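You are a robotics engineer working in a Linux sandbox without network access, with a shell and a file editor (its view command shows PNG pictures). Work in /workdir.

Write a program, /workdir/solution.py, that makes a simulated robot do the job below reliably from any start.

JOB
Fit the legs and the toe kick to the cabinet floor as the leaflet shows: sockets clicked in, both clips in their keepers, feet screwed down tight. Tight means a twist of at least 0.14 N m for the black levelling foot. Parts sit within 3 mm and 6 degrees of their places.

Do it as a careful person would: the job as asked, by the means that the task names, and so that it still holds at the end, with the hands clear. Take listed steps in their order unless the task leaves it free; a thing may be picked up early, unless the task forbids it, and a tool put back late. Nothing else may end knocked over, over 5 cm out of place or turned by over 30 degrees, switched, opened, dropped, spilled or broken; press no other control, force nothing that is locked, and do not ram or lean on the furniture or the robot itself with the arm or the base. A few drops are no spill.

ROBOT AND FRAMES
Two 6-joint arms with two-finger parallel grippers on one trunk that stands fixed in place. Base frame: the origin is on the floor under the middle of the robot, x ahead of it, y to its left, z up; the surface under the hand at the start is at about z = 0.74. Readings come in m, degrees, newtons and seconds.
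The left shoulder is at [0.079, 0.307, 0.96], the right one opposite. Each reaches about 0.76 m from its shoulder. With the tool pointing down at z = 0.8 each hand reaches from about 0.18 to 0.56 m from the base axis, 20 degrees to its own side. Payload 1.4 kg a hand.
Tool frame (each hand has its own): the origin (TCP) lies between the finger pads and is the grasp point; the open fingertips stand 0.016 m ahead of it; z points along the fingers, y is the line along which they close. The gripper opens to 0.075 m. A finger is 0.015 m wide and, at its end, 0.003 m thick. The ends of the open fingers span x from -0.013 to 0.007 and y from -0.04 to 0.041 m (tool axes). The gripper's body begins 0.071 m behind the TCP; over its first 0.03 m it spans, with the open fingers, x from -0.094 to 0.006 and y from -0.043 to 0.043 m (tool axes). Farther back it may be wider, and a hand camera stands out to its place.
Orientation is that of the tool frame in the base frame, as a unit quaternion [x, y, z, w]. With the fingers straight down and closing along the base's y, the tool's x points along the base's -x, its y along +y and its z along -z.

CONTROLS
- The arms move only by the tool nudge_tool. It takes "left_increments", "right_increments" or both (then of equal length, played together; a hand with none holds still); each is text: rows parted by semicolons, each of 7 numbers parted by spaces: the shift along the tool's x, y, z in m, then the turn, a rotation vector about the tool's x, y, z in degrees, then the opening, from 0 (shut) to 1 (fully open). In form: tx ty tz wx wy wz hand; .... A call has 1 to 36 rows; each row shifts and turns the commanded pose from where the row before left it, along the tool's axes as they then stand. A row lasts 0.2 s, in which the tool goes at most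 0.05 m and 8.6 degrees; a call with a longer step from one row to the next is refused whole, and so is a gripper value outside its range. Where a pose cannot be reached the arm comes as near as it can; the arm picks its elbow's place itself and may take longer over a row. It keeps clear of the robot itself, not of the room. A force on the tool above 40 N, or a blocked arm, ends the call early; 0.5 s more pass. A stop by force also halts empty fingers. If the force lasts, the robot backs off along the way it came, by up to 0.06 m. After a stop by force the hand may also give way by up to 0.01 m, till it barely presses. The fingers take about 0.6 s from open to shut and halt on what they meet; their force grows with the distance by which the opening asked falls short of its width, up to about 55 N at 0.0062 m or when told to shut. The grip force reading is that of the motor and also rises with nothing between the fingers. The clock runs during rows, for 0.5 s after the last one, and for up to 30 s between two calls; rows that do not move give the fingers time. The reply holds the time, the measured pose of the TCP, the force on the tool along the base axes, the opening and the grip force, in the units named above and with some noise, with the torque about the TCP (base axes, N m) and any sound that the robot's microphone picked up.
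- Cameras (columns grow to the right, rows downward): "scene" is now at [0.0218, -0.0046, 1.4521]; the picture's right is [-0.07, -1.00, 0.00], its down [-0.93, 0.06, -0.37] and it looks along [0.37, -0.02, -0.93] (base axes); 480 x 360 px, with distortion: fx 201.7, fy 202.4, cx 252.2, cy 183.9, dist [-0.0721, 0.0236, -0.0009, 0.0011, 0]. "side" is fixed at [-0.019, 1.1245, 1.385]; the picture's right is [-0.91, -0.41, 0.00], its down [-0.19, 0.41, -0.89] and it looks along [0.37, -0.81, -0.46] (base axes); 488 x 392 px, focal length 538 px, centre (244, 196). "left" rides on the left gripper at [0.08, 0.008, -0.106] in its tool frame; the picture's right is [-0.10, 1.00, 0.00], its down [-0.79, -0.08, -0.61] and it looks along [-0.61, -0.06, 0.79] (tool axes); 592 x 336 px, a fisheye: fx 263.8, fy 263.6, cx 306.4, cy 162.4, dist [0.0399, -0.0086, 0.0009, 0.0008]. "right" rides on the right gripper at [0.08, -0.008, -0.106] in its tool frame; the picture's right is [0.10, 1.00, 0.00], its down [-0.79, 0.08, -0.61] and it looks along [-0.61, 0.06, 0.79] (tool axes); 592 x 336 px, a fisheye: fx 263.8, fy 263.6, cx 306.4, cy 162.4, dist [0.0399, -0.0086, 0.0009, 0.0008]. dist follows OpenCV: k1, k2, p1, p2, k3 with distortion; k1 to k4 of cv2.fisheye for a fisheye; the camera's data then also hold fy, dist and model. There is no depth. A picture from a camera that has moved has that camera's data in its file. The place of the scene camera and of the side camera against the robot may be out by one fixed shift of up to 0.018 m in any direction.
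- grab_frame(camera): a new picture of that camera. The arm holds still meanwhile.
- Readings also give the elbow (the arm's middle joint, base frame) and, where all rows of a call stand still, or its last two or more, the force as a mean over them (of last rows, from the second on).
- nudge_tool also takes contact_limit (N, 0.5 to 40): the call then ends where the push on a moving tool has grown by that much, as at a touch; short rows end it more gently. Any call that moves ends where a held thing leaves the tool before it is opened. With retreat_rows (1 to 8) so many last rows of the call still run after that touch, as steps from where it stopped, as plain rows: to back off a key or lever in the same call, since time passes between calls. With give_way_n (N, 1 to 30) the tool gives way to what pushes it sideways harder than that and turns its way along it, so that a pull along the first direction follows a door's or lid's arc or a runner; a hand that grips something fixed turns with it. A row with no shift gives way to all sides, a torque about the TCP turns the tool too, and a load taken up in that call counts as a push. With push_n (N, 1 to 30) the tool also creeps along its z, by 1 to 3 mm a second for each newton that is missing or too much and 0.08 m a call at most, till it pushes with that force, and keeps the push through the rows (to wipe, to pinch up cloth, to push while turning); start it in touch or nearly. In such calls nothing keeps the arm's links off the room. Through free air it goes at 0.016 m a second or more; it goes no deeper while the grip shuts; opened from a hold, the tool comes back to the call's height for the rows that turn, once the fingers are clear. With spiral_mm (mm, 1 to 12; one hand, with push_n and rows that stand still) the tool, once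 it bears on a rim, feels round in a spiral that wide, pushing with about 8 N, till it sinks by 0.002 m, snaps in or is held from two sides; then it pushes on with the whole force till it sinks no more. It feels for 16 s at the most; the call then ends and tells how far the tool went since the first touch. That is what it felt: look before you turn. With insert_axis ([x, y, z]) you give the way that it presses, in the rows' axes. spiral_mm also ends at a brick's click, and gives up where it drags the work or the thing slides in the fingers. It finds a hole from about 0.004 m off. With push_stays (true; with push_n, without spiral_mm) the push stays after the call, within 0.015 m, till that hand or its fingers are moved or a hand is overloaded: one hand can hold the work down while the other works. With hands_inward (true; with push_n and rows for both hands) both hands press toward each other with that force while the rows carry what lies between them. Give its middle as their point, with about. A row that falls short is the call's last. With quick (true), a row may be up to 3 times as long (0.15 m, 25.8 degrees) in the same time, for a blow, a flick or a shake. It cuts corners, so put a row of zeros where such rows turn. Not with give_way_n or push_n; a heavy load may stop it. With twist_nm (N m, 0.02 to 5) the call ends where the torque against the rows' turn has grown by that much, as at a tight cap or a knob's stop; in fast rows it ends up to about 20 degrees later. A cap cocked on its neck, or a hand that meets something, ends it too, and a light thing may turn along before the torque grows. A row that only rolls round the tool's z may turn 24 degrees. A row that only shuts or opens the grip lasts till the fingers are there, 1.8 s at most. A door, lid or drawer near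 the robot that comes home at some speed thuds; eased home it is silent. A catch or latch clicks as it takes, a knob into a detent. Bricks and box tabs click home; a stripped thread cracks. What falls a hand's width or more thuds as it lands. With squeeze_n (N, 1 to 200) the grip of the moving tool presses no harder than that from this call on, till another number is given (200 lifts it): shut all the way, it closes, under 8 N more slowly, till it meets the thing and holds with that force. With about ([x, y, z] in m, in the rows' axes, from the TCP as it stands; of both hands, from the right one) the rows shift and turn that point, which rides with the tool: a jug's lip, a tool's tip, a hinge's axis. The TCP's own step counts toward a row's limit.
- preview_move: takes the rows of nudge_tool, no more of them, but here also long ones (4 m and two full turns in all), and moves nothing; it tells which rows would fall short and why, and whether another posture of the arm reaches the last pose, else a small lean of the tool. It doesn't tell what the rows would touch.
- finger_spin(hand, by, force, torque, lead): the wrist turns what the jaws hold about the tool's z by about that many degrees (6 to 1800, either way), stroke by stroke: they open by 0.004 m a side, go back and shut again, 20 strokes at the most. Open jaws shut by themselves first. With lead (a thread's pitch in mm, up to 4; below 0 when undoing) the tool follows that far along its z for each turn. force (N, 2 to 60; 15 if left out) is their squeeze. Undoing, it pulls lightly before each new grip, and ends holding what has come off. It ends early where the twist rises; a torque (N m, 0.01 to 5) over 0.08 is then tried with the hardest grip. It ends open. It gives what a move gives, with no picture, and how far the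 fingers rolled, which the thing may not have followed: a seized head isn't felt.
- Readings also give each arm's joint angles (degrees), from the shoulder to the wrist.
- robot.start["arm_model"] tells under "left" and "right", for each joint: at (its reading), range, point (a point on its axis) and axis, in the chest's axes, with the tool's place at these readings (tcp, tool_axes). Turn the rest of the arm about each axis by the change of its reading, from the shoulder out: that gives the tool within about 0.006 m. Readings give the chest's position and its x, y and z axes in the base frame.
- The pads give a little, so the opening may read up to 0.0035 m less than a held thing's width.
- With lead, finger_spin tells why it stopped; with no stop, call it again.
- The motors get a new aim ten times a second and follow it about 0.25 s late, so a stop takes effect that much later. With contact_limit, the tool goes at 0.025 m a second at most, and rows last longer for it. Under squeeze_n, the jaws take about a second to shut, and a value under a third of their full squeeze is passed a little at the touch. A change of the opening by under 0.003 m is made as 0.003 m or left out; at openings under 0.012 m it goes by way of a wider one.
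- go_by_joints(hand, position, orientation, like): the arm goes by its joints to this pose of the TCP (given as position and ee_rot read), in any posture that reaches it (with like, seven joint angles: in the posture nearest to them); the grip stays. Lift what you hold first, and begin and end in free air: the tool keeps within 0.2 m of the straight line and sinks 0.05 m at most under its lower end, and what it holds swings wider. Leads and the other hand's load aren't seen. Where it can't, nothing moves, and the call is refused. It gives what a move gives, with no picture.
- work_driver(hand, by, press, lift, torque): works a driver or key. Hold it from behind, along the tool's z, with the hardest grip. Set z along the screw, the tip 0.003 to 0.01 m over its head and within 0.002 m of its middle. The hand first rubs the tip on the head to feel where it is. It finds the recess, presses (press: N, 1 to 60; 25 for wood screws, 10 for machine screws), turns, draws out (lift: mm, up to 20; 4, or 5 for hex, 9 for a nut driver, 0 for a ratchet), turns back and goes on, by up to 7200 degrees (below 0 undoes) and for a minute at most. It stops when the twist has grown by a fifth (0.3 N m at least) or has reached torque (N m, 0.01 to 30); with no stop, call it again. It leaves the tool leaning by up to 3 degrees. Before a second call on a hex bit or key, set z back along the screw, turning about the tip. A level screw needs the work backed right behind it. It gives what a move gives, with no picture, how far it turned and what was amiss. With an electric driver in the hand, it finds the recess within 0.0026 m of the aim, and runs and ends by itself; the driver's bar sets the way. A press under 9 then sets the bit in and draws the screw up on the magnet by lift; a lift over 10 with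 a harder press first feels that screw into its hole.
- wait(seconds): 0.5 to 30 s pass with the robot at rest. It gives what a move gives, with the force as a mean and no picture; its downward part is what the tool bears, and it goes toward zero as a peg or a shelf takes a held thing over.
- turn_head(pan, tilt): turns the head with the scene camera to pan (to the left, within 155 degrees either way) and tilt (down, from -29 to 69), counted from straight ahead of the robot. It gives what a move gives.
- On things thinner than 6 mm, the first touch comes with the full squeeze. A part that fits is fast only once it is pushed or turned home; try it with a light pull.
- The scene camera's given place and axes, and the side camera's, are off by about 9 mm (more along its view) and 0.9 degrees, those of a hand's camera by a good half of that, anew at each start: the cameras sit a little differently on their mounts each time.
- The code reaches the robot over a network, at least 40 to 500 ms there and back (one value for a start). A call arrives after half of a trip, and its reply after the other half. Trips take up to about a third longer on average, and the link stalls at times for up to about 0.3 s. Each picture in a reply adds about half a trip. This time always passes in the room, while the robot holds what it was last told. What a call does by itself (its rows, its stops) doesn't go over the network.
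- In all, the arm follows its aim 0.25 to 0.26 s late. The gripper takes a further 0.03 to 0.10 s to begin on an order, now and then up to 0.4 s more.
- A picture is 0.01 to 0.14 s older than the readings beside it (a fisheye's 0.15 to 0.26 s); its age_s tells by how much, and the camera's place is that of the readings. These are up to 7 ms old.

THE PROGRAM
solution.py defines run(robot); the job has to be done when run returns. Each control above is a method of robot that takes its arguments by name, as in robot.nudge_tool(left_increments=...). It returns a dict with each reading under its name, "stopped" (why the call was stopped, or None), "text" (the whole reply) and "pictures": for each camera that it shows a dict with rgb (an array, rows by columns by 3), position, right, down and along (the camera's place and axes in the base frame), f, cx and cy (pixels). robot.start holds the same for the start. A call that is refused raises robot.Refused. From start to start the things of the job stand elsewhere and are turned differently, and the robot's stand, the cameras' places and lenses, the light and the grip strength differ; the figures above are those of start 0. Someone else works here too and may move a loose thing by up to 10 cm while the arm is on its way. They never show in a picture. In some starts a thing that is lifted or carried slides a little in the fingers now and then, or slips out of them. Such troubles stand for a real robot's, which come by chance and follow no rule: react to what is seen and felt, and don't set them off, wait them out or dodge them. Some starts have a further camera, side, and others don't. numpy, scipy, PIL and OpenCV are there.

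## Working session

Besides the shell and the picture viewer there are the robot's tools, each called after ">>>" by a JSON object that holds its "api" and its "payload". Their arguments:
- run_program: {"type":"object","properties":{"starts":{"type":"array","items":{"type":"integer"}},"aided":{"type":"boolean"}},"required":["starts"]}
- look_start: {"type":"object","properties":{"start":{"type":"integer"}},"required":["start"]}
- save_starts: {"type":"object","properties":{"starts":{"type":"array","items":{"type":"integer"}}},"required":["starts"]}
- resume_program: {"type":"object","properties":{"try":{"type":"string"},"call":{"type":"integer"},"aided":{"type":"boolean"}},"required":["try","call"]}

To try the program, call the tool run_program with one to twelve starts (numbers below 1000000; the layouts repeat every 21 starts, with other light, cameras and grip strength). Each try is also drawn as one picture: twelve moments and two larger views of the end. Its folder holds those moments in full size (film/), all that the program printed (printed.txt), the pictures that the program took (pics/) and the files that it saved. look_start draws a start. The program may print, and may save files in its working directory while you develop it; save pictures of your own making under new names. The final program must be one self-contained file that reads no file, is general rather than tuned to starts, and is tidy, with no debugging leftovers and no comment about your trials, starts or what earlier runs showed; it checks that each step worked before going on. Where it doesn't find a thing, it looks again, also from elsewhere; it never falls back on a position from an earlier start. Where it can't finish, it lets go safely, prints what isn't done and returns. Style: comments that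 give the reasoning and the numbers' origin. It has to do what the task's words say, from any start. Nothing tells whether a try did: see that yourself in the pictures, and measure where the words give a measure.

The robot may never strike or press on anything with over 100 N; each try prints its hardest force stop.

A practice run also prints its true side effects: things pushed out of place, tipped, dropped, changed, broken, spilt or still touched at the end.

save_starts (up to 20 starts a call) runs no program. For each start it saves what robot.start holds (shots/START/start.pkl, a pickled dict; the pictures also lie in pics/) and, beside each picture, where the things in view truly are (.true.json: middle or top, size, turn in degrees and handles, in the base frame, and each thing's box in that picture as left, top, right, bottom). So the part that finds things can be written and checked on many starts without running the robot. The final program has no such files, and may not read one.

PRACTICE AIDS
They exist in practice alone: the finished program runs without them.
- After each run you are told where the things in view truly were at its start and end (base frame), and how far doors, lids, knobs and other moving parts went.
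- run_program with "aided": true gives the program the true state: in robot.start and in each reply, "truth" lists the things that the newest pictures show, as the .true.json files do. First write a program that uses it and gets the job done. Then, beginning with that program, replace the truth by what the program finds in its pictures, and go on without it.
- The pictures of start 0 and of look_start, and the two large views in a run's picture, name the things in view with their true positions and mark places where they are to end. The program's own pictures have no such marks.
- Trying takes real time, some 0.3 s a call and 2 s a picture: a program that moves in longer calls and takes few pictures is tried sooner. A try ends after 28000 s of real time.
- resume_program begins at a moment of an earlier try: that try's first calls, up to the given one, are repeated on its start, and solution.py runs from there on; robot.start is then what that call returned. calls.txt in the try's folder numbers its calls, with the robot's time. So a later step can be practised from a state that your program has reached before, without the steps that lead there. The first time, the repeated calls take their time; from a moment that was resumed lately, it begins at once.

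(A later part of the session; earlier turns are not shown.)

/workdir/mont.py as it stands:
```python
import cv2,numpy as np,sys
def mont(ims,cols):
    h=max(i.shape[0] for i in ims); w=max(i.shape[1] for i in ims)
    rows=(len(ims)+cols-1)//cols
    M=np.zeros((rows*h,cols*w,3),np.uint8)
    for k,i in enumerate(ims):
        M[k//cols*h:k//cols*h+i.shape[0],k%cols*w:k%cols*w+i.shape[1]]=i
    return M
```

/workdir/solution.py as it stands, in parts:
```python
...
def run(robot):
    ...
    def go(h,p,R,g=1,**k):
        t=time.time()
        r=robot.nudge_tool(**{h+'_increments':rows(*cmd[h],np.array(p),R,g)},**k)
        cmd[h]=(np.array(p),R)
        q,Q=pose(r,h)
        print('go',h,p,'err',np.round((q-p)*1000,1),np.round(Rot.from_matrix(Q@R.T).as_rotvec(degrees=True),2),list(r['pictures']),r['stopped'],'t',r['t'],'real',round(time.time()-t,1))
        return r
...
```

>>> {"api": "run_program", "payload": {"starts": [0], "aided": true}}

```text
start 0: the program ran to its end; ended at 10 s after 13 calls; force stops 0; side effects: none; picture: runs/003_start0/film.png
truly, at the start (base frame, m): cabinet floor panel middle [0.513, -0.071, 0.749], turned -95.0 degrees; grey cabinet leg middle [0.465, 0.269, 0.779], turned -39.0 degrees; grey cabinet leg middle [0.299, 0.234, 0.779], turned -51.0 degrees; grey cabinet leg middle [0.421, -0.478, 0.779], turned -125.0 degrees; grey cabinet leg middle [0.5, -0.436, 0.779], turned -87.0 degrees; blue toe kick clip middle [0.622, 0.221, 0.75], turned 58.0 degrees; blue toe kick clip middle [0.68, -0.411, 0.75], turned 116.0 degrees; brown toe kick board middle [0.307, -0.008, 0.782], turned -93.0 degrees; black leg socket middle [0.352, -0.387, 0.756], turned -14.0 degrees; black levelling foot middle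 [0.396, 0.426, 0.755], turned -164.0 degrees; black leg socket middle [0.48, -0.335, 0.759], turned -90.0 degrees; black levelling foot middle [0.53, 0.19, 0.755], turned 26.0 degrees; black leg socket middle [0.52, -0.519, 0.756], turned -37.0 degrees; black levelling foot middle [0.507, 0.416, 0.755], turned 15.0 degrees; black leg socket middle [0.785, -0.345, 0.756], turned 161.0 degrees; black levelling foot middle [0.698, 0.061, 0.755], turned 177.0 degrees
truly, at the end (base frame, m): cabinet floor panel middle [0.513, -0.071, 0.749], turned -95.0 degrees; grey cabinet leg middle [0.465, 0.269, 0.779], turned -39.0 degrees; grey cabinet leg middle [0.299, 0.234, 0.779], turned -51.0 degrees; grey cabinet leg middle [0.421, -0.478, 0.779], turned -125.0 degrees; grey cabinet leg middle [0.5, -0.436, 0.779], turned -87.0 degrees; blue toe kick clip middle [0.622, 0.221, 0.75], turned 58.0 degrees; blue toe kick clip middle [0.68, -0.411, 0.75], turned 116.0 degrees; brown toe kick board middle [0.307, -0.008, 0.782], turned -93.0 degrees; black leg socket middle [0.352, -0.387, 0.756], turned -14.0 degrees; black levelling foot middle [0.396, 0.426, 0.755], turned -164.0 degrees; black leg socket middle [0.48, -0.335, 0.759], turned -90.0 degrees; black levelling foot middle [0.53, 0.19, 0.755], turned 26.0 degrees; black leg socket middle [0.52, -0.519, 0.756], turned -37.0 degrees; black levelling foot middle [0.507, 0.416, 0.755], turned 15.0 degrees; black leg socket middle [0.785, -0.345, 0.756], turned 161.0 degrees; black levelling foot middle [0.698, 0.061, 0.755], turned 177.0 degrees

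right_grasp_force: 0.1
right_joint angles: [24.5, 40.1, 0.0, 56.8, 63.3, 90.9, 4.3]
right_elbow: [0.2331, -0.2212, 1.1619]
right joints allow a turn about the tool's z of: [110.0, -120.0]
chest position: [0.0, 0.0001, 0.96]
chest axes: [[1.0, 0.0, 0.0], [0.0, 1.0, 0.0], [0.0, 0.0, 1.0]]
head pan, tilt: [-3.8, 68.2]
dict_keys(['stopped', 'text', 'taken', 'truth', 'pictures']) taken
go right [0.62, -0.15, 0.92] err [-66.2  32.1  18.3] [ 0.86 -4.57 12.86] [] None t 3.2 real 0.5
go right [0.66, -0.13, 0.95] err [-111.1   10.3   -9.2] [ 0.77 -3.74 12.61] [] None t 4.1 real 0.3
go right [0.66, -0.02, 0.95] err [-113.   -87.2   -8.5] [ 1.11 -4.32 12.65] [] None t 5.0 real 0.3
right hand would fall short: row 2 (row 2: the arm can't take that pose from this posture; short by 0.297 m and 0.0 degrees; no clear posture reaches the last pose from here)
go right [0.4, -0.3, 0.95] err [ -50.4 -135.7  -27.8] [ 0.34 -3.44 10.56] [] None t 7.9 real 1.0
t: 9.2
left_position: [0.296, 0.4004, 0.9567]
left_ee_rot: [-0.005, 1.0, 0.002, -0.005]
left_force: [-0.2, -0.2, -0.7]
left_ft_torque: [0.03, -0.02, -0.02]
left_gripper_width: 0.075
left_grasp_force: 0.0
left_joint angles: [-19.6, 6.2, 0.0, 103.4, 70.9, 90.4, -19.0]
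left_elbow: [0.1059, 0.3159, 1.2219]
right_position: [0.3488, -0.4368, 0.9224]
right_ee_rot: [-0.101, 0.994, 0.003, 0.029]
right_force: [3.3, -1.8, 0.9]
right_ft_torque: [-0.06, -0.03, -0.06]
right_gripper_width: 0.075
right_grasp_force: 0.0
right_joint angles: [-22.0, 16.8, 0.0, 97.9, 62.5, 88.2, -33.5]
right_elbow: [0.149, -0.3361, 1.2129]
chest position: [0.0, 0.0001, 0.96]
chest axes: [[1.0, 0.0, 0.0], [0.0, 1.0, 0.0], [0.0, 0.0, 1.0]]
head pan, tilt: [0.0, 50.1]
t: 10.4
left_position: [0.296, 0.4004, 0.9567]
left_ee_rot: [-0.005, 1.0, 0.002, -0.005]
left_force: [0.1, -0.3, 0.3]
left_mean force: [0.0, -0.1, 0.28]
left_ft_torque: [0.02, -0.01, -0.02]
left_gripper_width: 0.075
left_grasp_force: 0.1
left_joint angles: [-19.6, 6.2, 0.0, 103.4, 70.9, 90.4, -19.0]
left_elbow: [0.1059, 0.3159, 1.2219]
right_position: [0.3487, -0.4368, 0.9224]
right_ee_rot: [-0.101, 0.994, 0.003, 0.029]
right_force: [2.5, -1.4, -0.3]
right_mean force: [2.74, -1.13, 0.45]
right_ft_torque: [-0.05, -0.06, 0.0]
right_gripper_width: 0.075
right_grasp_force: 0.1
right_joint angles: [-22.0, 16.8, 0.0, 97.9, 62.5, 88.2, -33.5]
right_elbow: [0.149, -0.3361, 1.2129]
chest position: [0.0, 0.0001, 0.96]
chest axes: [[1.0, 0.0, 0.0], [0.0, 1.0, 0.0], [0.0, 0.0, 1.0]]
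head pan, tilt: [0.0, 50.1]
```

```bash
cd /workdir; ls -R runs | head -40; cut -c1-600 runs/003_start0/printed.txt | head -50; cat runs/003_start0/calls.txt | cut -c1-400
```

```text
runs:
003_start0

runs/003_start0:
calls.txt
film
film.png
pics
printed.txt
solution.py

runs/003_start0/film:
00_0s.png
01_0s.png
02_5s.png
03_5s.png
04_5s.png
05_5s.png
06_9s.png
07_9s.png
08_9s.png
09_9s.png
10_10s.png
11_10s.png

runs/003_start0/pics:
000_left.json
000_left.png
000_right.json
000_right.png
000_scene.json
000_scene.png
000_side.json
000_side.png
002_right.json
002_right.png
004_right.json
004_right.png
006_right.json
006_right.png
/workdir/runs/003_start0 3.13.15 (main, Aug  5 2026, 12:25:43) [GCC 15.3.0] ['Refused', 'start']
dict_keys(['stopped', 'text', 't', 'left_position', 'left_ee_rot', 'left_force', 'left_ft_torque', 'left_gripper_width', 'left_grasp_force', 'left_joint angles', 'left_elbow', 'right_position', 'right_ee_rot', 'right_force', 'right_ft_torque', 'right_gripper_width', 'right_grasp_force', 'right_joint angles', 'right_elbow', 'chest position', 'chest axes', 'head pan, tilt', 'truth', 'pictures', 'arm_model'])
[{'name': 'cabinet floor panel', 'centre': [0.513, -0.071, 0.749], 'size': [0.38, 0.24, 0.018], 'yaw': -95.0, 'tilt': 0, 'foot_top_z': [0.74, 0.758]}, {'name': 'grey cabinet leg', 'centre': [0.465, 0.269, 0.779], 'size': [0.032, 0.032, 0.078], 'yaw': -39.0, 'tilt': 0, 'foot_top_z': [0.74, 0.818]}, {'name': 'grey cabinet leg', 'centre': [0.299, 0.234, 0.779], 'size': [0.032, 0.032, 0.078], 'yaw': -51.0, 'tilt': 0, 'foot_top_z': [0.74, 0.818]}, {'name': 'grey cabinet leg', 'centre': [0.421, -0.478, 0.779], 'size': [0.032, 0.032, 0.078], 'yaw': -125.0, 'tilt': 0, 'foot_top_z': [0.74, 0.818]}, {'n
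go right [0.5, -0.1, 0.95] err [-2.9 -0.3  1. ] [0.59 0.45 0.12] [] None t 2.0 real 0.7
t: 2.0
left_position: [0.296, 0.4004, 0.9567]
left_ee_rot: [-0.005, 1.0, 0.002, -0.005]
left_force: [-0.6, -0.2, -0.1]
left_ft_torque: [-0.01, -0.01, 0.01]
left_gripper_width: 0.075
left_grasp_force: 0.0
left_joint angles: [-19.6, 6.2, 0.0, 103.4, 70.9, 90.4, -19.0]
left_elbow: [0.1059, 0.3159, 1.2219]
right_position: [0.4971, -0.1003, 0.951]
right_ee_rot: [-0.171, 0.97, 0.036, 0.168]
right_force: [-3.6, -2.1, -1.1]
right_ft_torque: [0.0, 0.05, 0.02]
right_gripper_width: 0.075
right_grasp_force: 0.1
right_joint angles: [24.5, 40.1, 0.0, 56.8, 63.3, 90.9, 4.3]
right_elbow: [0.2331, -0.2212, 1.1619]
right joints allow a turn about the tool's z of: [110.0, -120.0]
chest position: [0.0, 0.0001, 0.96]
chest axes: [[1.0, 0.0, 0.0], [0.0, 1.0, 0.0], [0.0, 0.0, 1.0]]
head pan, tilt: [-3.8, 68.2]
dict_keys(['stopped', 'text', 'taken', 'truth', 'pictures']) taken
go right [0.62, -0.15, 0.92] err [-66.2  32.1  18.3] [ 0.86 -4.57 12.86] [] None t 3.2 real 0.5
go right [0.66, -0.13, 0.95] err [-111.1   10.3   -9.2] [ 0.77 -3.74 12.61] [] None t 4.1 real 0.3
go right [0.66, -0.02, 0.95] err [-113.   -87.2   -8.5] [ 1.11 -4.32 12.65] [] None t 5.0 real 0.3
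right hand would fall short: row 2 (row 2: the arm can't take that pose from this posture; short by 0.297 m and 0.0 degrees; no clear posture reaches the last pose from here)
go right [0.4, -0.3, 0.95] err [ -50.4 -135.7  -27.8] [ 0.34 -3.44 10.56] [] None t 7.9 real 1.0
t: 9.2
left_position: [0.296, 0.4004, 0.9567]
left_ee_rot: [-0.005, 1.0, 0.002, -0.005]
left_force: [-0.2, -0.2, -0.7]
left_ft_torque: [0.03, -0.02, -0.02]
left_gripper_width: 0.075
left_grasp_force: 0.0
left_joint angles: [-19.6, 6.2, 0.0, 103.4, 70.9, 90.4, -19.0]
left_elbow: [0.1059, 0.3159, 1.2219]
right_position: [0.3488, -0.4368, 0.9224]
right_ee_rot: [-0.101, 0.994, 0.003, 0.029]
right_force: [3.3, -1.8, 0.9]
right_ft_torque: [-0.06, -0.03, -0.06]
right_gripper_width: 0.075
right_grasp_force: 0.0
right_joint angles: [-22.0, 16.8, 0.0, 97.9, 62.5, 88.2, -33.5]
right_elbow: [0.149, -0.3361, 1.2129]
chest position: [0.0, 0.0001, 0.96]
chest axes: [[1.0, 0.0, 0.0], [0.0, 1.0, 0.0], [0.0, 0.0, 1.0]]
1 2.0 s nudge_tool
2 2.1 s grab_frame
3 3.2 s nudge_tool
4 3.3 s grab_frame
5 4.1 s nudge_tool
6 4.2 s grab_frame
7 5.0 s nudge_tool
8 5.1 s grab_frame
9 5.3 s preview_move
10 7.9 s nudge_tool
11 9.2 s turn_head
12 9.2 s grab_frame
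13 10.4 s wait
```

View /workdir/runs/003_start0/film.png

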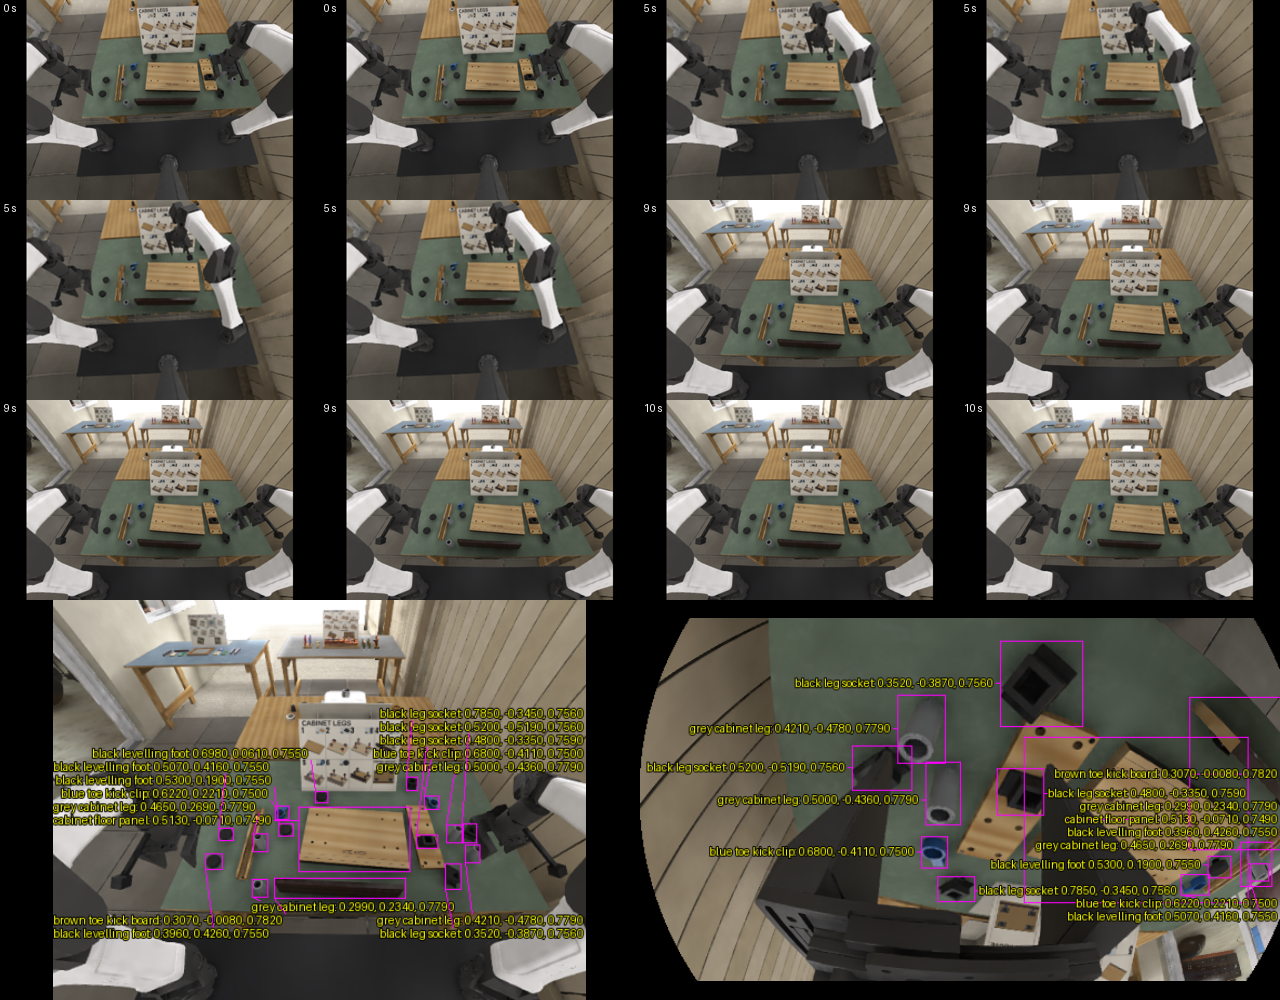

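```bash
cd /workdir; cat > kin.py <<'E'
import numpy as np
from scipy.spatial.transform import Rotation as Rot
def rotv(v):
    v=np.asarray(v,float); a=np.linalg.norm(v)
    if a<1e-12: return np.eye(3)
    k=v/a; K=np.array([[0,-k[2],k[1]],[k[2],0,-k[0]],[-k[1],k[0],0]])
    return np.eye(3)+np.sin(a)*K+(1-np.cos(a))*K@K
def logr(R): return Rot.from_matrix(R).as_rotvec()
def Rz(d): return rotv([0,0,np.radians(d)])
def Ry(d): return rotv([0,np.radians(d),0])
def Rx(d): return rotv([np.radians(d),0,0])
def T(R=np.eye(3),p=(0,0,0)):
    M=np.eye(4); M[:3,:3]=R; M[:3,3]=p; return M
def inv(M): return T(M[:3,:3].T,-M[:3,:3].T@M[:3,3])
DOWN=np.diag([-1.,1,-1])
def ori(yaw,pitch=0,roll=0): return Rz(yaw)@Ry(-pitch)@Rz(roll)@DOWN
class Kin:
    def __init__(s,m,chest=(0,0,0.96)):
        s.m=m; s.at=np.array(m['at']); s.P=np.array(m['point'])+chest; s.A=np.array(m['axis']); s.rng=np.array(m['range'])
        R=np.array(m['tool_axes']); u,_,vt=np.linalg.svd(R.T); s.T0=T(u@vt,np.array(m['tcp'])+chest)
    def frames(s,q):
        M=np.eye(4); out=[]
        for i in range(7):
            if i!=2:
                R=rotv(s.A[i]/np.linalg.norm(s.A[i])*np.radians(q[i]-s.at[i])); M=M@T(R,s.P[i]-R@s.P[i])
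            out.append(M)
        return out
    def fk(s,q): return s.frames(q)[-1]@s.T0
if __name__=='__main__':
    import pickle
    np.set_printoptions(precision=4,suppress=True,linewidth=150)
    for st in (0,1,5,9):
        S=pickle.load(open(f'shots/{st}/start.pkl','rb'))
        for h in ('left','right'):
            k=Kin(S['arm_model'][h])
            q=[0,0,0,90,90,90,0]
            F=k.frames(q)
            print(st,h,'pts',[ (F[i][:3,:3]@k.P[i]+F[i][:3,3]) for i in (0,1,3,4,5,6)])
            print('   axes',[ (F[i][:3,:3]@k.A[i]).round(3) for i in (0,1,3,4,5,6)])
            print('   tcp',k.fk(q)[:3,3],k.fk(q)[:3,:3].round(3).tolist(), S['chest position'],S['chest axes'][0], S[h+'_position'])
E
python3 kin.py
```

```text
0 left pts [array([0.06  , 0.3   , 0.9191]), array([0.0801, 0.3   , 0.96  ]), array([0.0801, 0.3   , 1.224 ]), array([0.3251, 0.3   , 1.284 ]), array([0.3645, 0.3   , 1.21  ]), array([0.325 , 0.3   , 1.1747])]
   axes [array([ 0.,  0., -1.]), array([-0.,  1., -0.]), array([-0.,  1., -0.]), array([-0.,  1., -0.]), array([ 1.,  0., -0.]), array([0., 0., 1.])]
   tcp [0.281  0.3    1.0437] [[-1.0, 0.0, -0.0], [0.0, 1.0, -0.0], [0.0, -0.0, -1.0]] [0.0, 0.0001, 0.96] [1.0, -0.0002, 0.0] [0.2961, 0.4004, 0.9568]
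0 right pts [array([ 0.06  , -0.3   ,  0.9191]), array([ 0.08, -0.3 ,  0.96]), array([ 0.08 , -0.3  ,  1.224]), array([ 0.3249, -0.3   ,  1.284 ]), array([ 0.3645, -0.3   ,  1.21  ]), array([ 0.325 , -0.3   ,  1.1747])]
   axes [array([0., 0., 1.]), array([0., 1., 0.]), array([0., 1., 0.]), array([ 0.,  1., -0.]), array([-1.,  0., -0.]), array([ 0., -0., -1.])]
   tcp [ 0.281  -0.3     1.0437] [[-1.0, -0.0, 0.0], [-0.0, 1.0, -0.0], [-0.0, -0.0, -1.0]] [0.0, 0.0001, 0.96] [1.0, -0.0002, 0.0] [0.3411, -0.3068, 0.9594]
1 left pts [array([0.06  , 0.3   , 0.9191]), array([0.08  , 0.2999, 0.96  ]), array([0.08 , 0.3  , 1.224]), array([0.325 , 0.2999, 1.284 ]), array([0.3645, 0.3   , 1.21  ]), array([0.325 , 0.3   , 1.1747])]
   axes [array([ 0.,  0., -1.]), array([ 0.,  1., -0.]), array([ 0.,  1., -0.]), array([ 0.,  1., -0.]), array([ 1., -0., -0.]), array([0., 0., 1.])]
   tcp [0.281  0.2999 1.0437] [[-1.0, 0.0, -0.0], [0.0, 1.0, -0.0], [0.0, -0.0, -1.0]] [0.0002, 0.0001, 0.9602] [1.0, -0.0002, 0.0] [0.3046, 0.1373, 1.017]
1 right pts [array([ 0.06  , -0.3   ,  0.9191]), array([ 0.0801, -0.3   ,  0.96  ]), array([ 0.08 , -0.3  ,  1.224]), array([ 0.325 , -0.2999,  1.284 ]), array([ 0.3645, -0.3   ,  1.21  ]), array([ 0.325 , -0.3   ,  1.1747])]
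   axes [array([0., 0., 1.]), array([-0.,  1.,  0.]), array([-0.,  1.,  0.]), array([-0.,  1., -0.]), array([-1., -0., -0.]), array([ 0.,  0., -1.])]
   tcp [ 0.2811 -0.3     1.0436] [[-1.0, -0.0, 0.0], [-0.0, 1.0, 0.0], [-0.0, 0.0, -1.0]] [0.0002, 0.0001, 0.9602] [1.0, -0.0002, 0.0] [0.3127, -0.1179, 0.9596]
5 left pts [array([0.06  , 0.3   , 0.9191]), array([0.08, 0.3 , 0.96]), array([0.0799, 0.3   , 1.224 ]), array([0.325, 0.3  , 1.284]), array([0.3645, 0.3   , 1.21  ]), array([0.325 , 0.3   , 1.1747])]
   axes [array([ 0.,  0., -1.]), array([-0.,  1.,  0.]), array([-0.,  1.,  0.]), array([-0.,  1.,  0.]), array([1., 0., 0.]), array([-0., -0.,  1.])]
   tcp [0.281  0.3    1.0437] [[-1.0, -0.0, 0.0], [-0.0, 1.0, 0.0], [-0.0, 0.0, -1.0]] [-0.0002, -0.0001, 0.9601] [1.0, -0.0002, 0.0] [0.2645, 0.0753, 0.9936]
5 right pts [array([ 0.06  , -0.3   ,  0.9191]), array([ 0.08, -0.3 ,  0.96]), array([ 0.08 , -0.3  ,  1.224]), array([ 0.325, -0.3  ,  1.284]), array([ 0.3645, -0.3   ,  1.21  ]), array([ 0.325 , -0.3   ,  1.1747])]
   axes [array([0., 0., 1.]), array([-0.,  1.,  0.]), array([-0.,  1.,  0.]), array([-0.,  1.,  0.]), array([-1.,  0.,  0.]), array([-0., -0., -1.])]
   tcp [ 0.281  -0.3     1.0437] [[-1.0, -0.0, -0.0], [-0.0, 1.0, 0.0], [0.0, 0.0, -1.0]] [-0.0002, -0.0001, 0.9601] [1.0, -0.0002, 0.0] [0.3073, -0.544, 0.9599]
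9 left pts [array([0.06  , 0.3   , 0.9191]), array([0.08  , 0.2999, 0.96  ]), array([0.08 , 0.3  , 1.224]), array([0.325, 0.3  , 1.284]), array([0.3645, 0.3   , 1.21  ]), array([0.325 , 0.3   , 1.1747])]
   axes [array([ 0.,  0., -1.]), array([-0.,  1.,  0.]), array([-0.,  1.,  0.]), array([-0.,  1.,  0.]), array([ 1., -0., -0.]), array([0., 0., 1.])]
   tcp [0.281  0.3    1.0436] [[-1.0, -0.0, -0.0], [-0.0, 1.0, -0.0], [0.0, -0.0, -1.0]] [-0.0, -0.0, 0.9602] [1.0, -0.0002, 0.0] [0.2667, 0.0587, 0.9596]
9 right pts [array([ 0.06  , -0.3   ,  0.9191]), array([ 0.08  , -0.2999,  0.96  ]), array([ 0.08  , -0.2999,  1.224 ]), array([ 0.325, -0.3  ,  1.284]), array([ 0.3645, -0.3   ,  1.21  ]), array([ 0.325 , -0.2999,  1.1747])]
   axes [array([0., 0., 1.]), array([-0.,  1., -0.]), array([-0.,  1.,  0.]), array([-0.,  1., -0.]), array([-1., -0.,  0.]), array([-0., -0., -1.])]
   tcp [ 0.281  -0.3     1.0437] [[-1.0, -0.0, -0.0], [-0.0, 1.0, -0.0], [0.0, -0.0, -1.0]] [-0.0, -0.0, 0.9602] [1.0, -0.0002, 0.0] [0.3027, -0.2535, 1.0289]
```

```bash
cd /workdir; python3 -c "
import cv2
im=cv2.imread('runs/003_start0/pics/006_right.png')[::-1,::-1]
cv2.imwrite('tmp/a.png',cv2.resize(im,None,fx=2.5,fy=2.5,interpolation=cv2.INTER_CUBIC))"; ls runs/003_start0/pics
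```

```text
000_left.json
000_left.png
000_right.json
000_right.png
000_scene.json
000_scene.png
000_side.json
000_side.png
002_right.json
002_right.png
004_right.json
004_right.png
006_right.json
006_right.png
009_right.json
009_right.png
013_scene.json
013_scene.png
```

View /workdir/tmp/a.png

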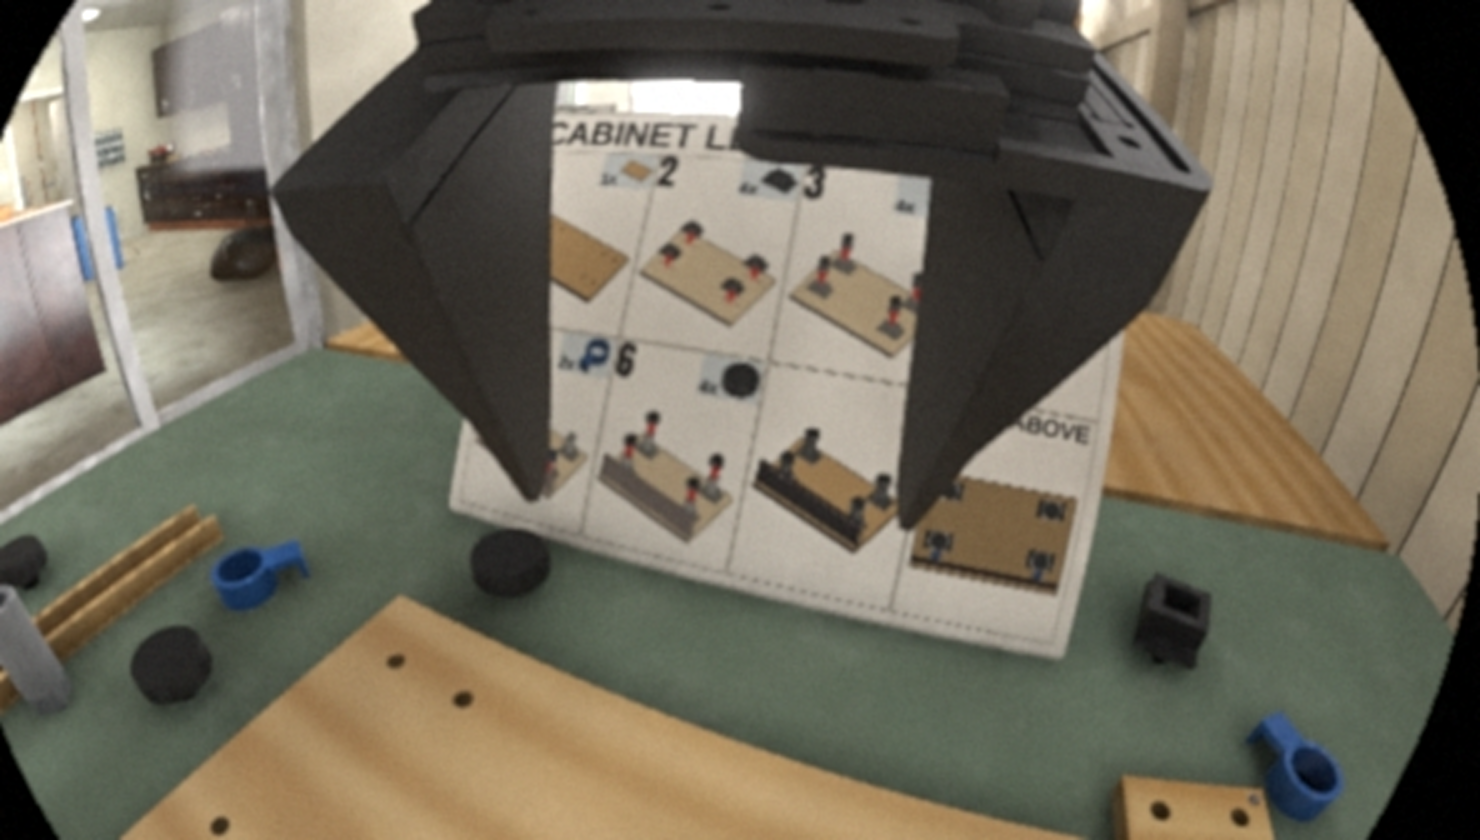

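```bash
cd /workdir; cat > dev.py <<'E'
import numpy as np, pickle, time
from kin import *
np.set_printoptions(precision=4,suppress=True,linewidth=170)
SIDE={'left':1,'right':-1}
L1=0.264; L2=np.hypot(0.245,0.06); A2=np.degrees(np.arctan2(0.06,0.245)); L3=0.074
TOOL=np.array([0.044,0,0.1663])
LO=np.array([-148,-88,0,2,-88,2,-118.]); HI=np.array([173,118,0,175,88,178,118.])
def ik(h,M):
    s=SIDE[h]; R=M[:3,:3]; W=M[:3,3]-R@TOOL-[0.06,0.3*s,0.96]
    az=np.degrees(np.arctan2(W[1],W[0])); Rl=Rz(-az)@R; z=Rl[:,2]
    b=np.degrees(np.arcsin(np.clip(z[1],-1,1))); p=np.degrees(np.arctan2(z[0],-z[2]))
    X=(Ry(-p)@Rx(b)).T@Rl@DOWN.T; roll=np.degrees(np.arctan2(X[1,0],X[0,0]))
    r=np.hypot(W[0],W[1])-0.02-L3*np.sin(np.radians(p)); hh=W[2]+L3*np.cos(np.radians(p))
    d=np.hypot(r,hh); c=(d*d-L1*L1-L2*L2)/(2*L1*L2)
    if abs(c)>1: return None
    e=np.degrees(np.arccos(c))
    q2=np.degrees(np.arctan2(r,hh)-np.arctan2(L2*np.sin(np.radians(e)),L1+L2*np.cos(np.radians(e))))
    q4=e+A2
    return np.array([-s*az,q2,0,q4,180-p-q2-q4,90+s*b,s*roll])
def ok(q): return q is not None and np.all(q>=LO-1e-9) and np.all(q<=HI+1e-9)
def pose(r,h): return T(Rot.from_quat(r[h+'_ee_rot']).as_matrix(),r[h+'_position'])
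def fmt(rows): return ';'.join(' '.join('%.5f'%v for v in r) for r in rows)
def seg(A,B,g,step=0.04,ang=8):
    rv=logr(A[:3,:3].T@B[:3,:3]); dp=B[:3,3]-A[:3,3]
    n=max(1,int(np.ceil(max(np.linalg.norm(dp)/step,np.degrees(np.linalg.norm(rv))/ang))))
    R=A[:3,:3]; out=[]
    for i in range(n):
        out.append([*(R.T@dp/n),*np.degrees(rv/n),g]); R=R@rotv(rv/n)
    return out
def diff(A,B): return (A[:3,3]-B[:3,3])*1000, np.degrees(logr(A[:3,:3]@B[:3,:3].T))
class Bot:
    def __init__(s,robot):
        s.robot=robot; s.r=robot.start; s.cmd={h:pose(s.r,h) for h in SIDE}; s.g={h:1. for h in SIDE}; s.n=0
        s.truth=s.r.get('truth')
    def upd(s,r):
        if 't' in r: s.r=r
        if r.get('truth'): s.truth=r['truth']
        return r
    def rep(s,h,tag=''):
        r=s.r; e=diff(pose(r,h),s.cmd[h])
        print(tag,h,'t',r['t'],'at',r[h+'_position'],'err',e[0].round(1),e[1].round(1),'F',r.get(h+'_mean force',r[h+'_force']),'M',r[h+'_ft_torque'],'w',r[h+'_gripper_width'],r[h+'_grasp_force'],'q',r[h+'_joint angles'],'stop',r['stopped'],[l for l in r['text'].split('\n') if not l.startswith(('left_','right_','chest','head','t:')) and 'joints allow' not in l])
    def go(s,h,B,g=None,step=0.04,ang=8,still=0,tag='',**k):
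        if g is not None: s.g[h]=g
        if not ok(ik(h,B)): print('UNREACHABLE',B[:3,3],ik(h,B)); return None
        rows=seg(s.cmd[h],B,s.g[h],step,ang)+[[0,0,0,0,0,0,s.g[h]]]*still
        while rows:
            r=s.upd(s.robot.nudge_tool(**{h+'_increments':fmt(rows[:36])},**k)); rows=rows[36:]
        s.cmd[h]=B.copy(); s.rep(h,tag)
        if r['stopped']: s.cmd[h]=pose(r,h)
        return r
    def grip(s,h,g,n=4,**k):
        s.g[h]=g
        r=s.upd(s.robot.nudge_tool(**{h+'_increments':fmt([[0,0,0,0,0,0,g]]*n)},**k)); s.rep(h,'grip'); return r
    def shot(s,cam,tag=''):
        r=s.robot.grab_frame(camera=cam); s.upd(r)
        p=r['pictures'][cam]
        pickle.dump({'pic':p,'read':{k:v for k,v in s.r.items() if k not in('pictures','truth')},'truth':r.get('truth'),'cam':cam,'tag':tag},open('shot%03d.pkl'%s.n,'wb')); print('shot',s.n,cam,tag); s.n+=1
        return p
if __name__=='__main__':
    S=pickle.load(open('shots/1/start.pkl','rb'))
    for h in SIDE:
        k=Kin(S['arm_model'][h])
        for q in ([10,20,0,80,50,70,30],[-30,50,0,40,20,120,-80]):
            print(q,ik(h,k.fk(q)))
    for z in (0.76,0.80,0.86):
      for roll in (0,45,90,110):
        out=[]
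        for p in (0,10,20,30,45,60,75):
            best=0;near=None
            for r in np.arange(0.05,0.85,0.002):
                if ok(ik('right',T(ori(0,p,roll),[0.06+r,-0.3,z]))): best=r; near=near or r
            out.append('%.2f-%.3f'%(near or 0,best))
        print(z,roll,out)
E
python3 dev.py
```

```text
[10, 20, 0, 80, 50, 70, 30] [10.0073 20.0007  0.     80.0016 49.9969 69.999  30.0017]
[-30, 50, 0, 40, 20, 120, -80] [-29.9934  49.9849   0.      40.0563  19.9612 119.9989 -79.9997]
[10, 20, 0, 80, 50, 70, 30] [10.0006 20.0085  0.     79.9936 49.9974 69.9986 29.9949]
[-30, 50, 0, 40, 20, 120, -80] [-29.9965  50.0505   0.      39.8795  20.064  120.0005 -80.0056]
0.76 0 ['0.05-0.490', '0.09-0.532', '0.14-0.574', '0.18-0.616', '0.24-0.674', '0.31-0.720', '0.46-0.748']
0.76 45 ['0.06-0.502', '0.10-0.544', '0.15-0.586', '0.19-0.628', '0.25-0.682', '0.08-0.724', '0.13-0.748']
0.76 90 ['0.08-0.532', '0.13-0.574', '0.17-0.614', '0.22-0.654', '0.05-0.702', '0.05-0.736', '0.05-0.746']
0.76 110 ['0.10-0.548', '0.15-0.590', '0.19-0.630', '0.23-0.666', '0.05-0.712', '0.05-0.740', '0.05-0.746']
0.8 0 ['0.05-0.484', '0.05-0.526', '0.09-0.570', '0.15-0.612', '0.23-0.672', '0.29-0.722', '0.42-0.752']
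0.8 45 ['0.05-0.496', '0.05-0.538', '0.10-0.582', '0.16-0.624', '0.05-0.682', '0.08-0.726', '0.13-0.754']
0.8 90 ['0.05-0.528', '0.08-0.570', '0.14-0.612', '0.20-0.652', '0.05-0.704', '0.05-0.740', '0.05-0.756']
0.8 110 ['0.05-0.542', '0.10-0.584', '0.17-0.626', '0.22-0.666', '0.05-0.714', '0.05-0.746', '0.05-0.758']
0.86 0 ['0.05-0.470', '0.05-0.514', '0.05-0.556', '0.06-0.600', '0.13-0.664', '0.27-0.718', '0.33-0.756']
0.86 45 ['0.05-0.482', '0.05-0.526', '0.05-0.568', '0.05-0.612', '0.05-0.674', '0.08-0.724', '0.13-0.758']
0.86 90 ['0.05-0.512', '0.05-0.556', '0.05-0.600', '0.05-0.642', '0.05-0.698', '0.05-0.742', '0.05-0.764']
0.86 110 ['0.05-0.528', '0.05-0.572', '0.05-0.616', '0.05-0.656', '0.05-0.710', '0.05-0.750', '0.05-0.768']
```

```bash
cd /workdir; cat > solution.py <<'E'
import sys; sys.path.insert(0,'/workdir')
from dev import *
def at(R,P,tool): return T(R,np.array(P)-R@np.array(tool))
def run(robot):
    b=Bot(robot)
    def tr(name,near):
        c=[t for t in b.truth if name in t['name']]
        if c:
            t=min(c,key=lambda t:np.linalg.norm(np.array(t['centre'])-near)); print('   TRUTH',t)
    def show(h,o,name):
        s=SIDE[h]
        P=np.array([0.36,0.03*s,1.02])
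        b.go(h,T(ori(-45*s,0,0),P),still=2)
        b.shot(h,name+' own'); tr(name,P)
        for roll in (0,45,90):
            b.go(h,T(ori(-45*s,0,roll*s),P),still=2)
            b.go(o,at(ori(50*s,45,0),P+[0,0,-0.02],[0.04,0,0.05]),still=2)
            b.shot(o,name+' other'); tr(name,P)
        b.go(h,T(ori(-45*s,45,0),P),still=2)
        b.shot(o,name+' other'); tr(name,P)
        b.go(o,T(ori(0),[0.3,-0.35*s,1.0]))
    def pick(h,name,P,R,back=True):
        P=np.array(P)
        b.go(h,T(R,P+[0,0,0.12]),g=1,still=2); b.shot(h,name+' over')
        b.go(h,T(R,P+[0,0,0.05]),step=0.02,still=2); b.shot(h,name+' near')
        b.go(h,T(R,P),step=0.01,still=2); b.shot(h,name+' at')
        b.grip(h,0,5); b.shot(h,name+' shut'); tr(name,P)
        b.go(h,T(R,P+[0,0,0.15]),step=0.02,still=2); b.shot(h,name+' lifted'); tr(name,P+[0,0,0.15])
        show(h,'left' if h=='right' else 'right',name)
        b.go(h,T(R,P+[0,0,0.12])); b.go(h,T(R,P+[0,0,0.002]),step=0.01); b.grip(h,1); b.go(h,T(R,P+[0,0,0.15]),step=0.02)
        b.go(h,T(ori(0),[0.3,0.35*SIDE[h],1.0]))
    pick('right','socket',[0.48,-0.335,0.772],ori(0,0,90))
    pick('left','leg',[0.299,0.234,0.805],ori(0,0,0))
    pick('left','foot',[0.396,0.426,0.765],ori(20,0,0))
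    pick('left','clip',[0.616,0.228,0.758],ori(-10,25,-20))
E
cat > sheet.py <<'E'
import sys,pickle,cv2,glob
from mont import mont
# sheet.py run cols scale ids...
run=sorted(glob.glob(f'runs/{sys.argv[1]}*'))[-1]; cols=int(sys.argv[2]); s=float(sys.argv[3]); ims=[]
crop=None
for a in sys.argv[4:]:
    if ',' in a: crop=list(map(int,a.split(','))); continue
    for i in (range(int(a.split('-')[0]),int(a.split('-')[1])+1) if '-' in a else [int(a)]):
        d=pickle.load(open(f'{run}/shot{i:03d}.pkl','rb')); im=d['pic']['rgb'][:,:,::-1]
        if d['cam'] in('left','right'): im=im[::-1,::-1]
        if crop: im=im[crop[1]:crop[3],crop[0]:crop[2]]
        im=(255*(im/255.)**0.7).astype('uint8')
        im=cv2.resize(im,None,fx=s,fy=s,interpolation=cv2.INTER_CUBIC)
        cv2.putText(im,f"{i} {d['cam']} {d['tag']}",(5,20),0,0.6,(0,255,255),2); ims.append(im)
cv2.imwrite('tmp/a.png',mont(ims,cols))
E
```

```text
(no output)
```

>>> {"api": "run_program", "payload": {"starts": [0], "aided": true}}

```text
start 0: the program ran to its end; ended at 139 s after 100 calls; force stops 0; side effects: none; picture: runs/004_start0/film.png
truly, at the start (base frame, m): cabinet floor panel middle [0.513, -0.071, 0.749], turned -95.0 degrees; grey cabinet leg middle [0.465, 0.269, 0.779], turned -39.0 degrees; grey cabinet leg middle [0.299, 0.234, 0.779], turned -51.0 degrees; grey cabinet leg middle [0.421, -0.478, 0.779], turned -125.0 degrees; grey cabinet leg middle [0.5, -0.436, 0.779], turned -87.0 degrees; blue toe kick clip middle [0.622, 0.221, 0.75], turned 58.0 degrees; blue toe kick clip middle [0.68, -0.411, 0.75], turned 116.0 degrees; brown toe kick board middle [0.307, -0.008, 0.782], turned -93.0 degrees; black leg socket middle [0.352, -0.387, 0.756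], turned -14.0 degrees; black levelling foot middle [0.396, 0.426, 0.755], turned -164.0 degrees; black leg socket middle [0.48, -0.335, 0.759], turned -90.0 degrees; black levelling foot middle [0.53, 0.19, 0.755], turned 26.0 degrees; black leg socket middle [0.52, -0.519, 0.756], turned -37.0 degrees; black levelling foot middle [0.507, 0.416, 0.755], turned 15.0 degrees; black leg socket middle [0.785, -0.345, 0.756], turned 161.0 degrees; black levelling foot middle [0.698, 0.061, 0.755], turned 177.0 degrees
truly, at the end (base frame, m): cabinet floor panel middle [0.513, -0.071, 0.749], turned -95.0 degrees; grey cabinet leg middle [0.465, 0.269, 0.779], turned -39.0 degrees; grey cabinet leg middle [0.3, 0.231, 0.779], turned -52.0 degrees; grey cabinet leg middle [0.421, -0.478, 0.779], turned -125.0 degrees; grey cabinet leg middle [0.5, -0.436, 0.779], turned -87.0 degrees; blue toe kick clip middle [0.624, 0.22, 0.75], turned 53.0 degrees; blue toe kick clip middle [0.68, -0.411, 0.75], turned 116.0 degrees; brown toe kick board middle [0.307, -0.008, 0.782], turned -93.0 degrees; black leg socket middle [0.352, -0.387, 0.756], turned -14.0 degrees; black levelling foot middle [0.397, 0.428, 0.755], turned -166.0 degrees; black leg socket middle [0.514, -0.378, 0.764], turned -89.0 degrees; black levelling foot middle [0.53, 0.19, 0.755], turned 26.0 degrees; black leg socket middle [0.52, -0.519, 0.756], turned -37.0 degrees; black levelling foot middle [0.507, 0.416, 0.755], turned 15.0 degrees; black leg socket middle [0.785, -0.345, 0.756], turned 161.0 degrees; black levelling foot middle [0.698, 0.061, 0.755], turned 177.0 degrees
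': [0.884, 0.907]}
UNREACHABLE [0.36 0.03 1.02] [ 38.1278  49.1889   0.      24.1413 106.6698  90.      38.1278]
 right t 120.1 at [0.365, -0.0156, 1.0453] err [  9.5 -40.2 -18.3] [-5.9  3.   5.1] F [-1.36, -0.98, -1.18] M [-0.04, 0.07, -0.05] w 0.0744 0.0 q [41.2, 7.5, 0.0, 87.2, 47.4, 82.4, -11.8] stop None []
shot 37 right clip other
   TRUTH {'name': 'blue toe kick clip', 'centre': [0.625, 0.222, 0.896], 'size': [0.042, 0.064, 0.02], 'yaw': 52.0, 'tilt': 3, 'foot_top_z': [0.884, 0.907]}
UNREACHABLE [0.36 0.03 1.02] [35.8093 34.6645  0.     49.8463 95.4892 90.     80.8093]
 right t 121.4 at [0.3651, -0.0156, 1.0454] err [  9.6 -40.2 -18.2] [-5.9  3.   5.1] F [-1.2, -1.05, -0.85] M [-0.05, 0.02, -0.06] w 0.0744 0.1 q [41.2, 7.5, 0.0, 87.2, 47.4, 82.3, -11.8] stop None []
shot 38 right clip other
   TRUTH {'name': 'blue toe kick clip', 'centre': [0.625, 0.222, 0.896], 'size': [0.042, 0.064, 0.02], 'yaw': 52.0, 'tilt': 3, 'foot_top_z': [0.884, 0.907]}
 left t 124.4 at [0.3647, 0.0519, 1.0099] err [  4.7  21.9 -10.1] [5.5 0.1 2.8] F [10.92, 9.89, -5.6] M [-1.25, 0.42, -0.62] w 0.0402 52.3 q [40.3, -1.0, 0.0, 105.9, 33.9, 91.7, -4.1] stop None []
shot 39 right clip other
   TRUTH {'name': 'blue toe kick clip', 'centre': [0.373, 0.038, 1.003], 'size': [0.042, 0.064, 0.02], 'yaw': 36.0, 'tilt': 17, 'foot_top_z': [0.983, 1.023]}
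 right t 127.5 at [0.3482, -0.3932, 1.0214] err [ 48.2 -43.2  21.4] [-5.2  1.6  4.9] F [-1.8, -0.1, -1.3] M [0.04, -0.02, -0.03] w 0.0744 0.0 q [-12.5, 16.9, 0.0, 76.1, 87.2, 95.4, -17.5] stop None []
 left t 129.8 at [0.623, 0.2246, 0.8847] err [ 7.  -3.4  6.7] [-1.2 -2.   0.5] F [-4.9, 1.0, 0.3] M [-0.05, 0.0, 0.02] w 0.0402 52.0 q [8.9, 57.5, 0.0, 42.8, 52.5, 88.9, -20.2] stop None []
 left t 133.0 at [0.6142, 0.2282, 0.7638] err [-1.8  0.2  3.8] [-0.7  0.5  0.4] F [-0.5, 0.2, 1.7] M [-0.03, 0.04, 0.04] w 0.0402 52.0 q [8.7, 63.5, 0.0, 58.4, 33.6, 89.0, -20.5] stop None []
grip left t 134.6 at [0.6157, 0.228, 0.7639] err [-0.3  0.   3.9] [-0.6 -0.   0.3] F [0.5, -0.02, 1.09] M [-0.07, 0.09, 0.03] w 0.075 0.0 q [8.7, 63.5, 0.0, 58.5, 33.0, 89.1, -20.6] stop None []
 left t 136.8 at [0.6228, 0.2267, 0.9115] err [ 6.8 -1.3  3.5] [-0.9 -1.8  0.3] F [-2.2, 0.2, -0.5] M [-0.03, -0.02, 0.04] w 0.075 0.0 q [8.7, 60.0, 0.0, 31.7, 61.3, 89.0, -20.7] stop None []
 left t 139.2 at [0.3054, 0.351, 1.0006] err [5.4 1.  0.6] [ 0.2 -0.9  0.3] F [2.7, 0.7, 0.2] M [0.0, -0.06, 0.04] w 0.075 0.0 q [-10.0, 4.0, 0.0, 95.6, 79.5, 90.0, -9.8] stop None []
```

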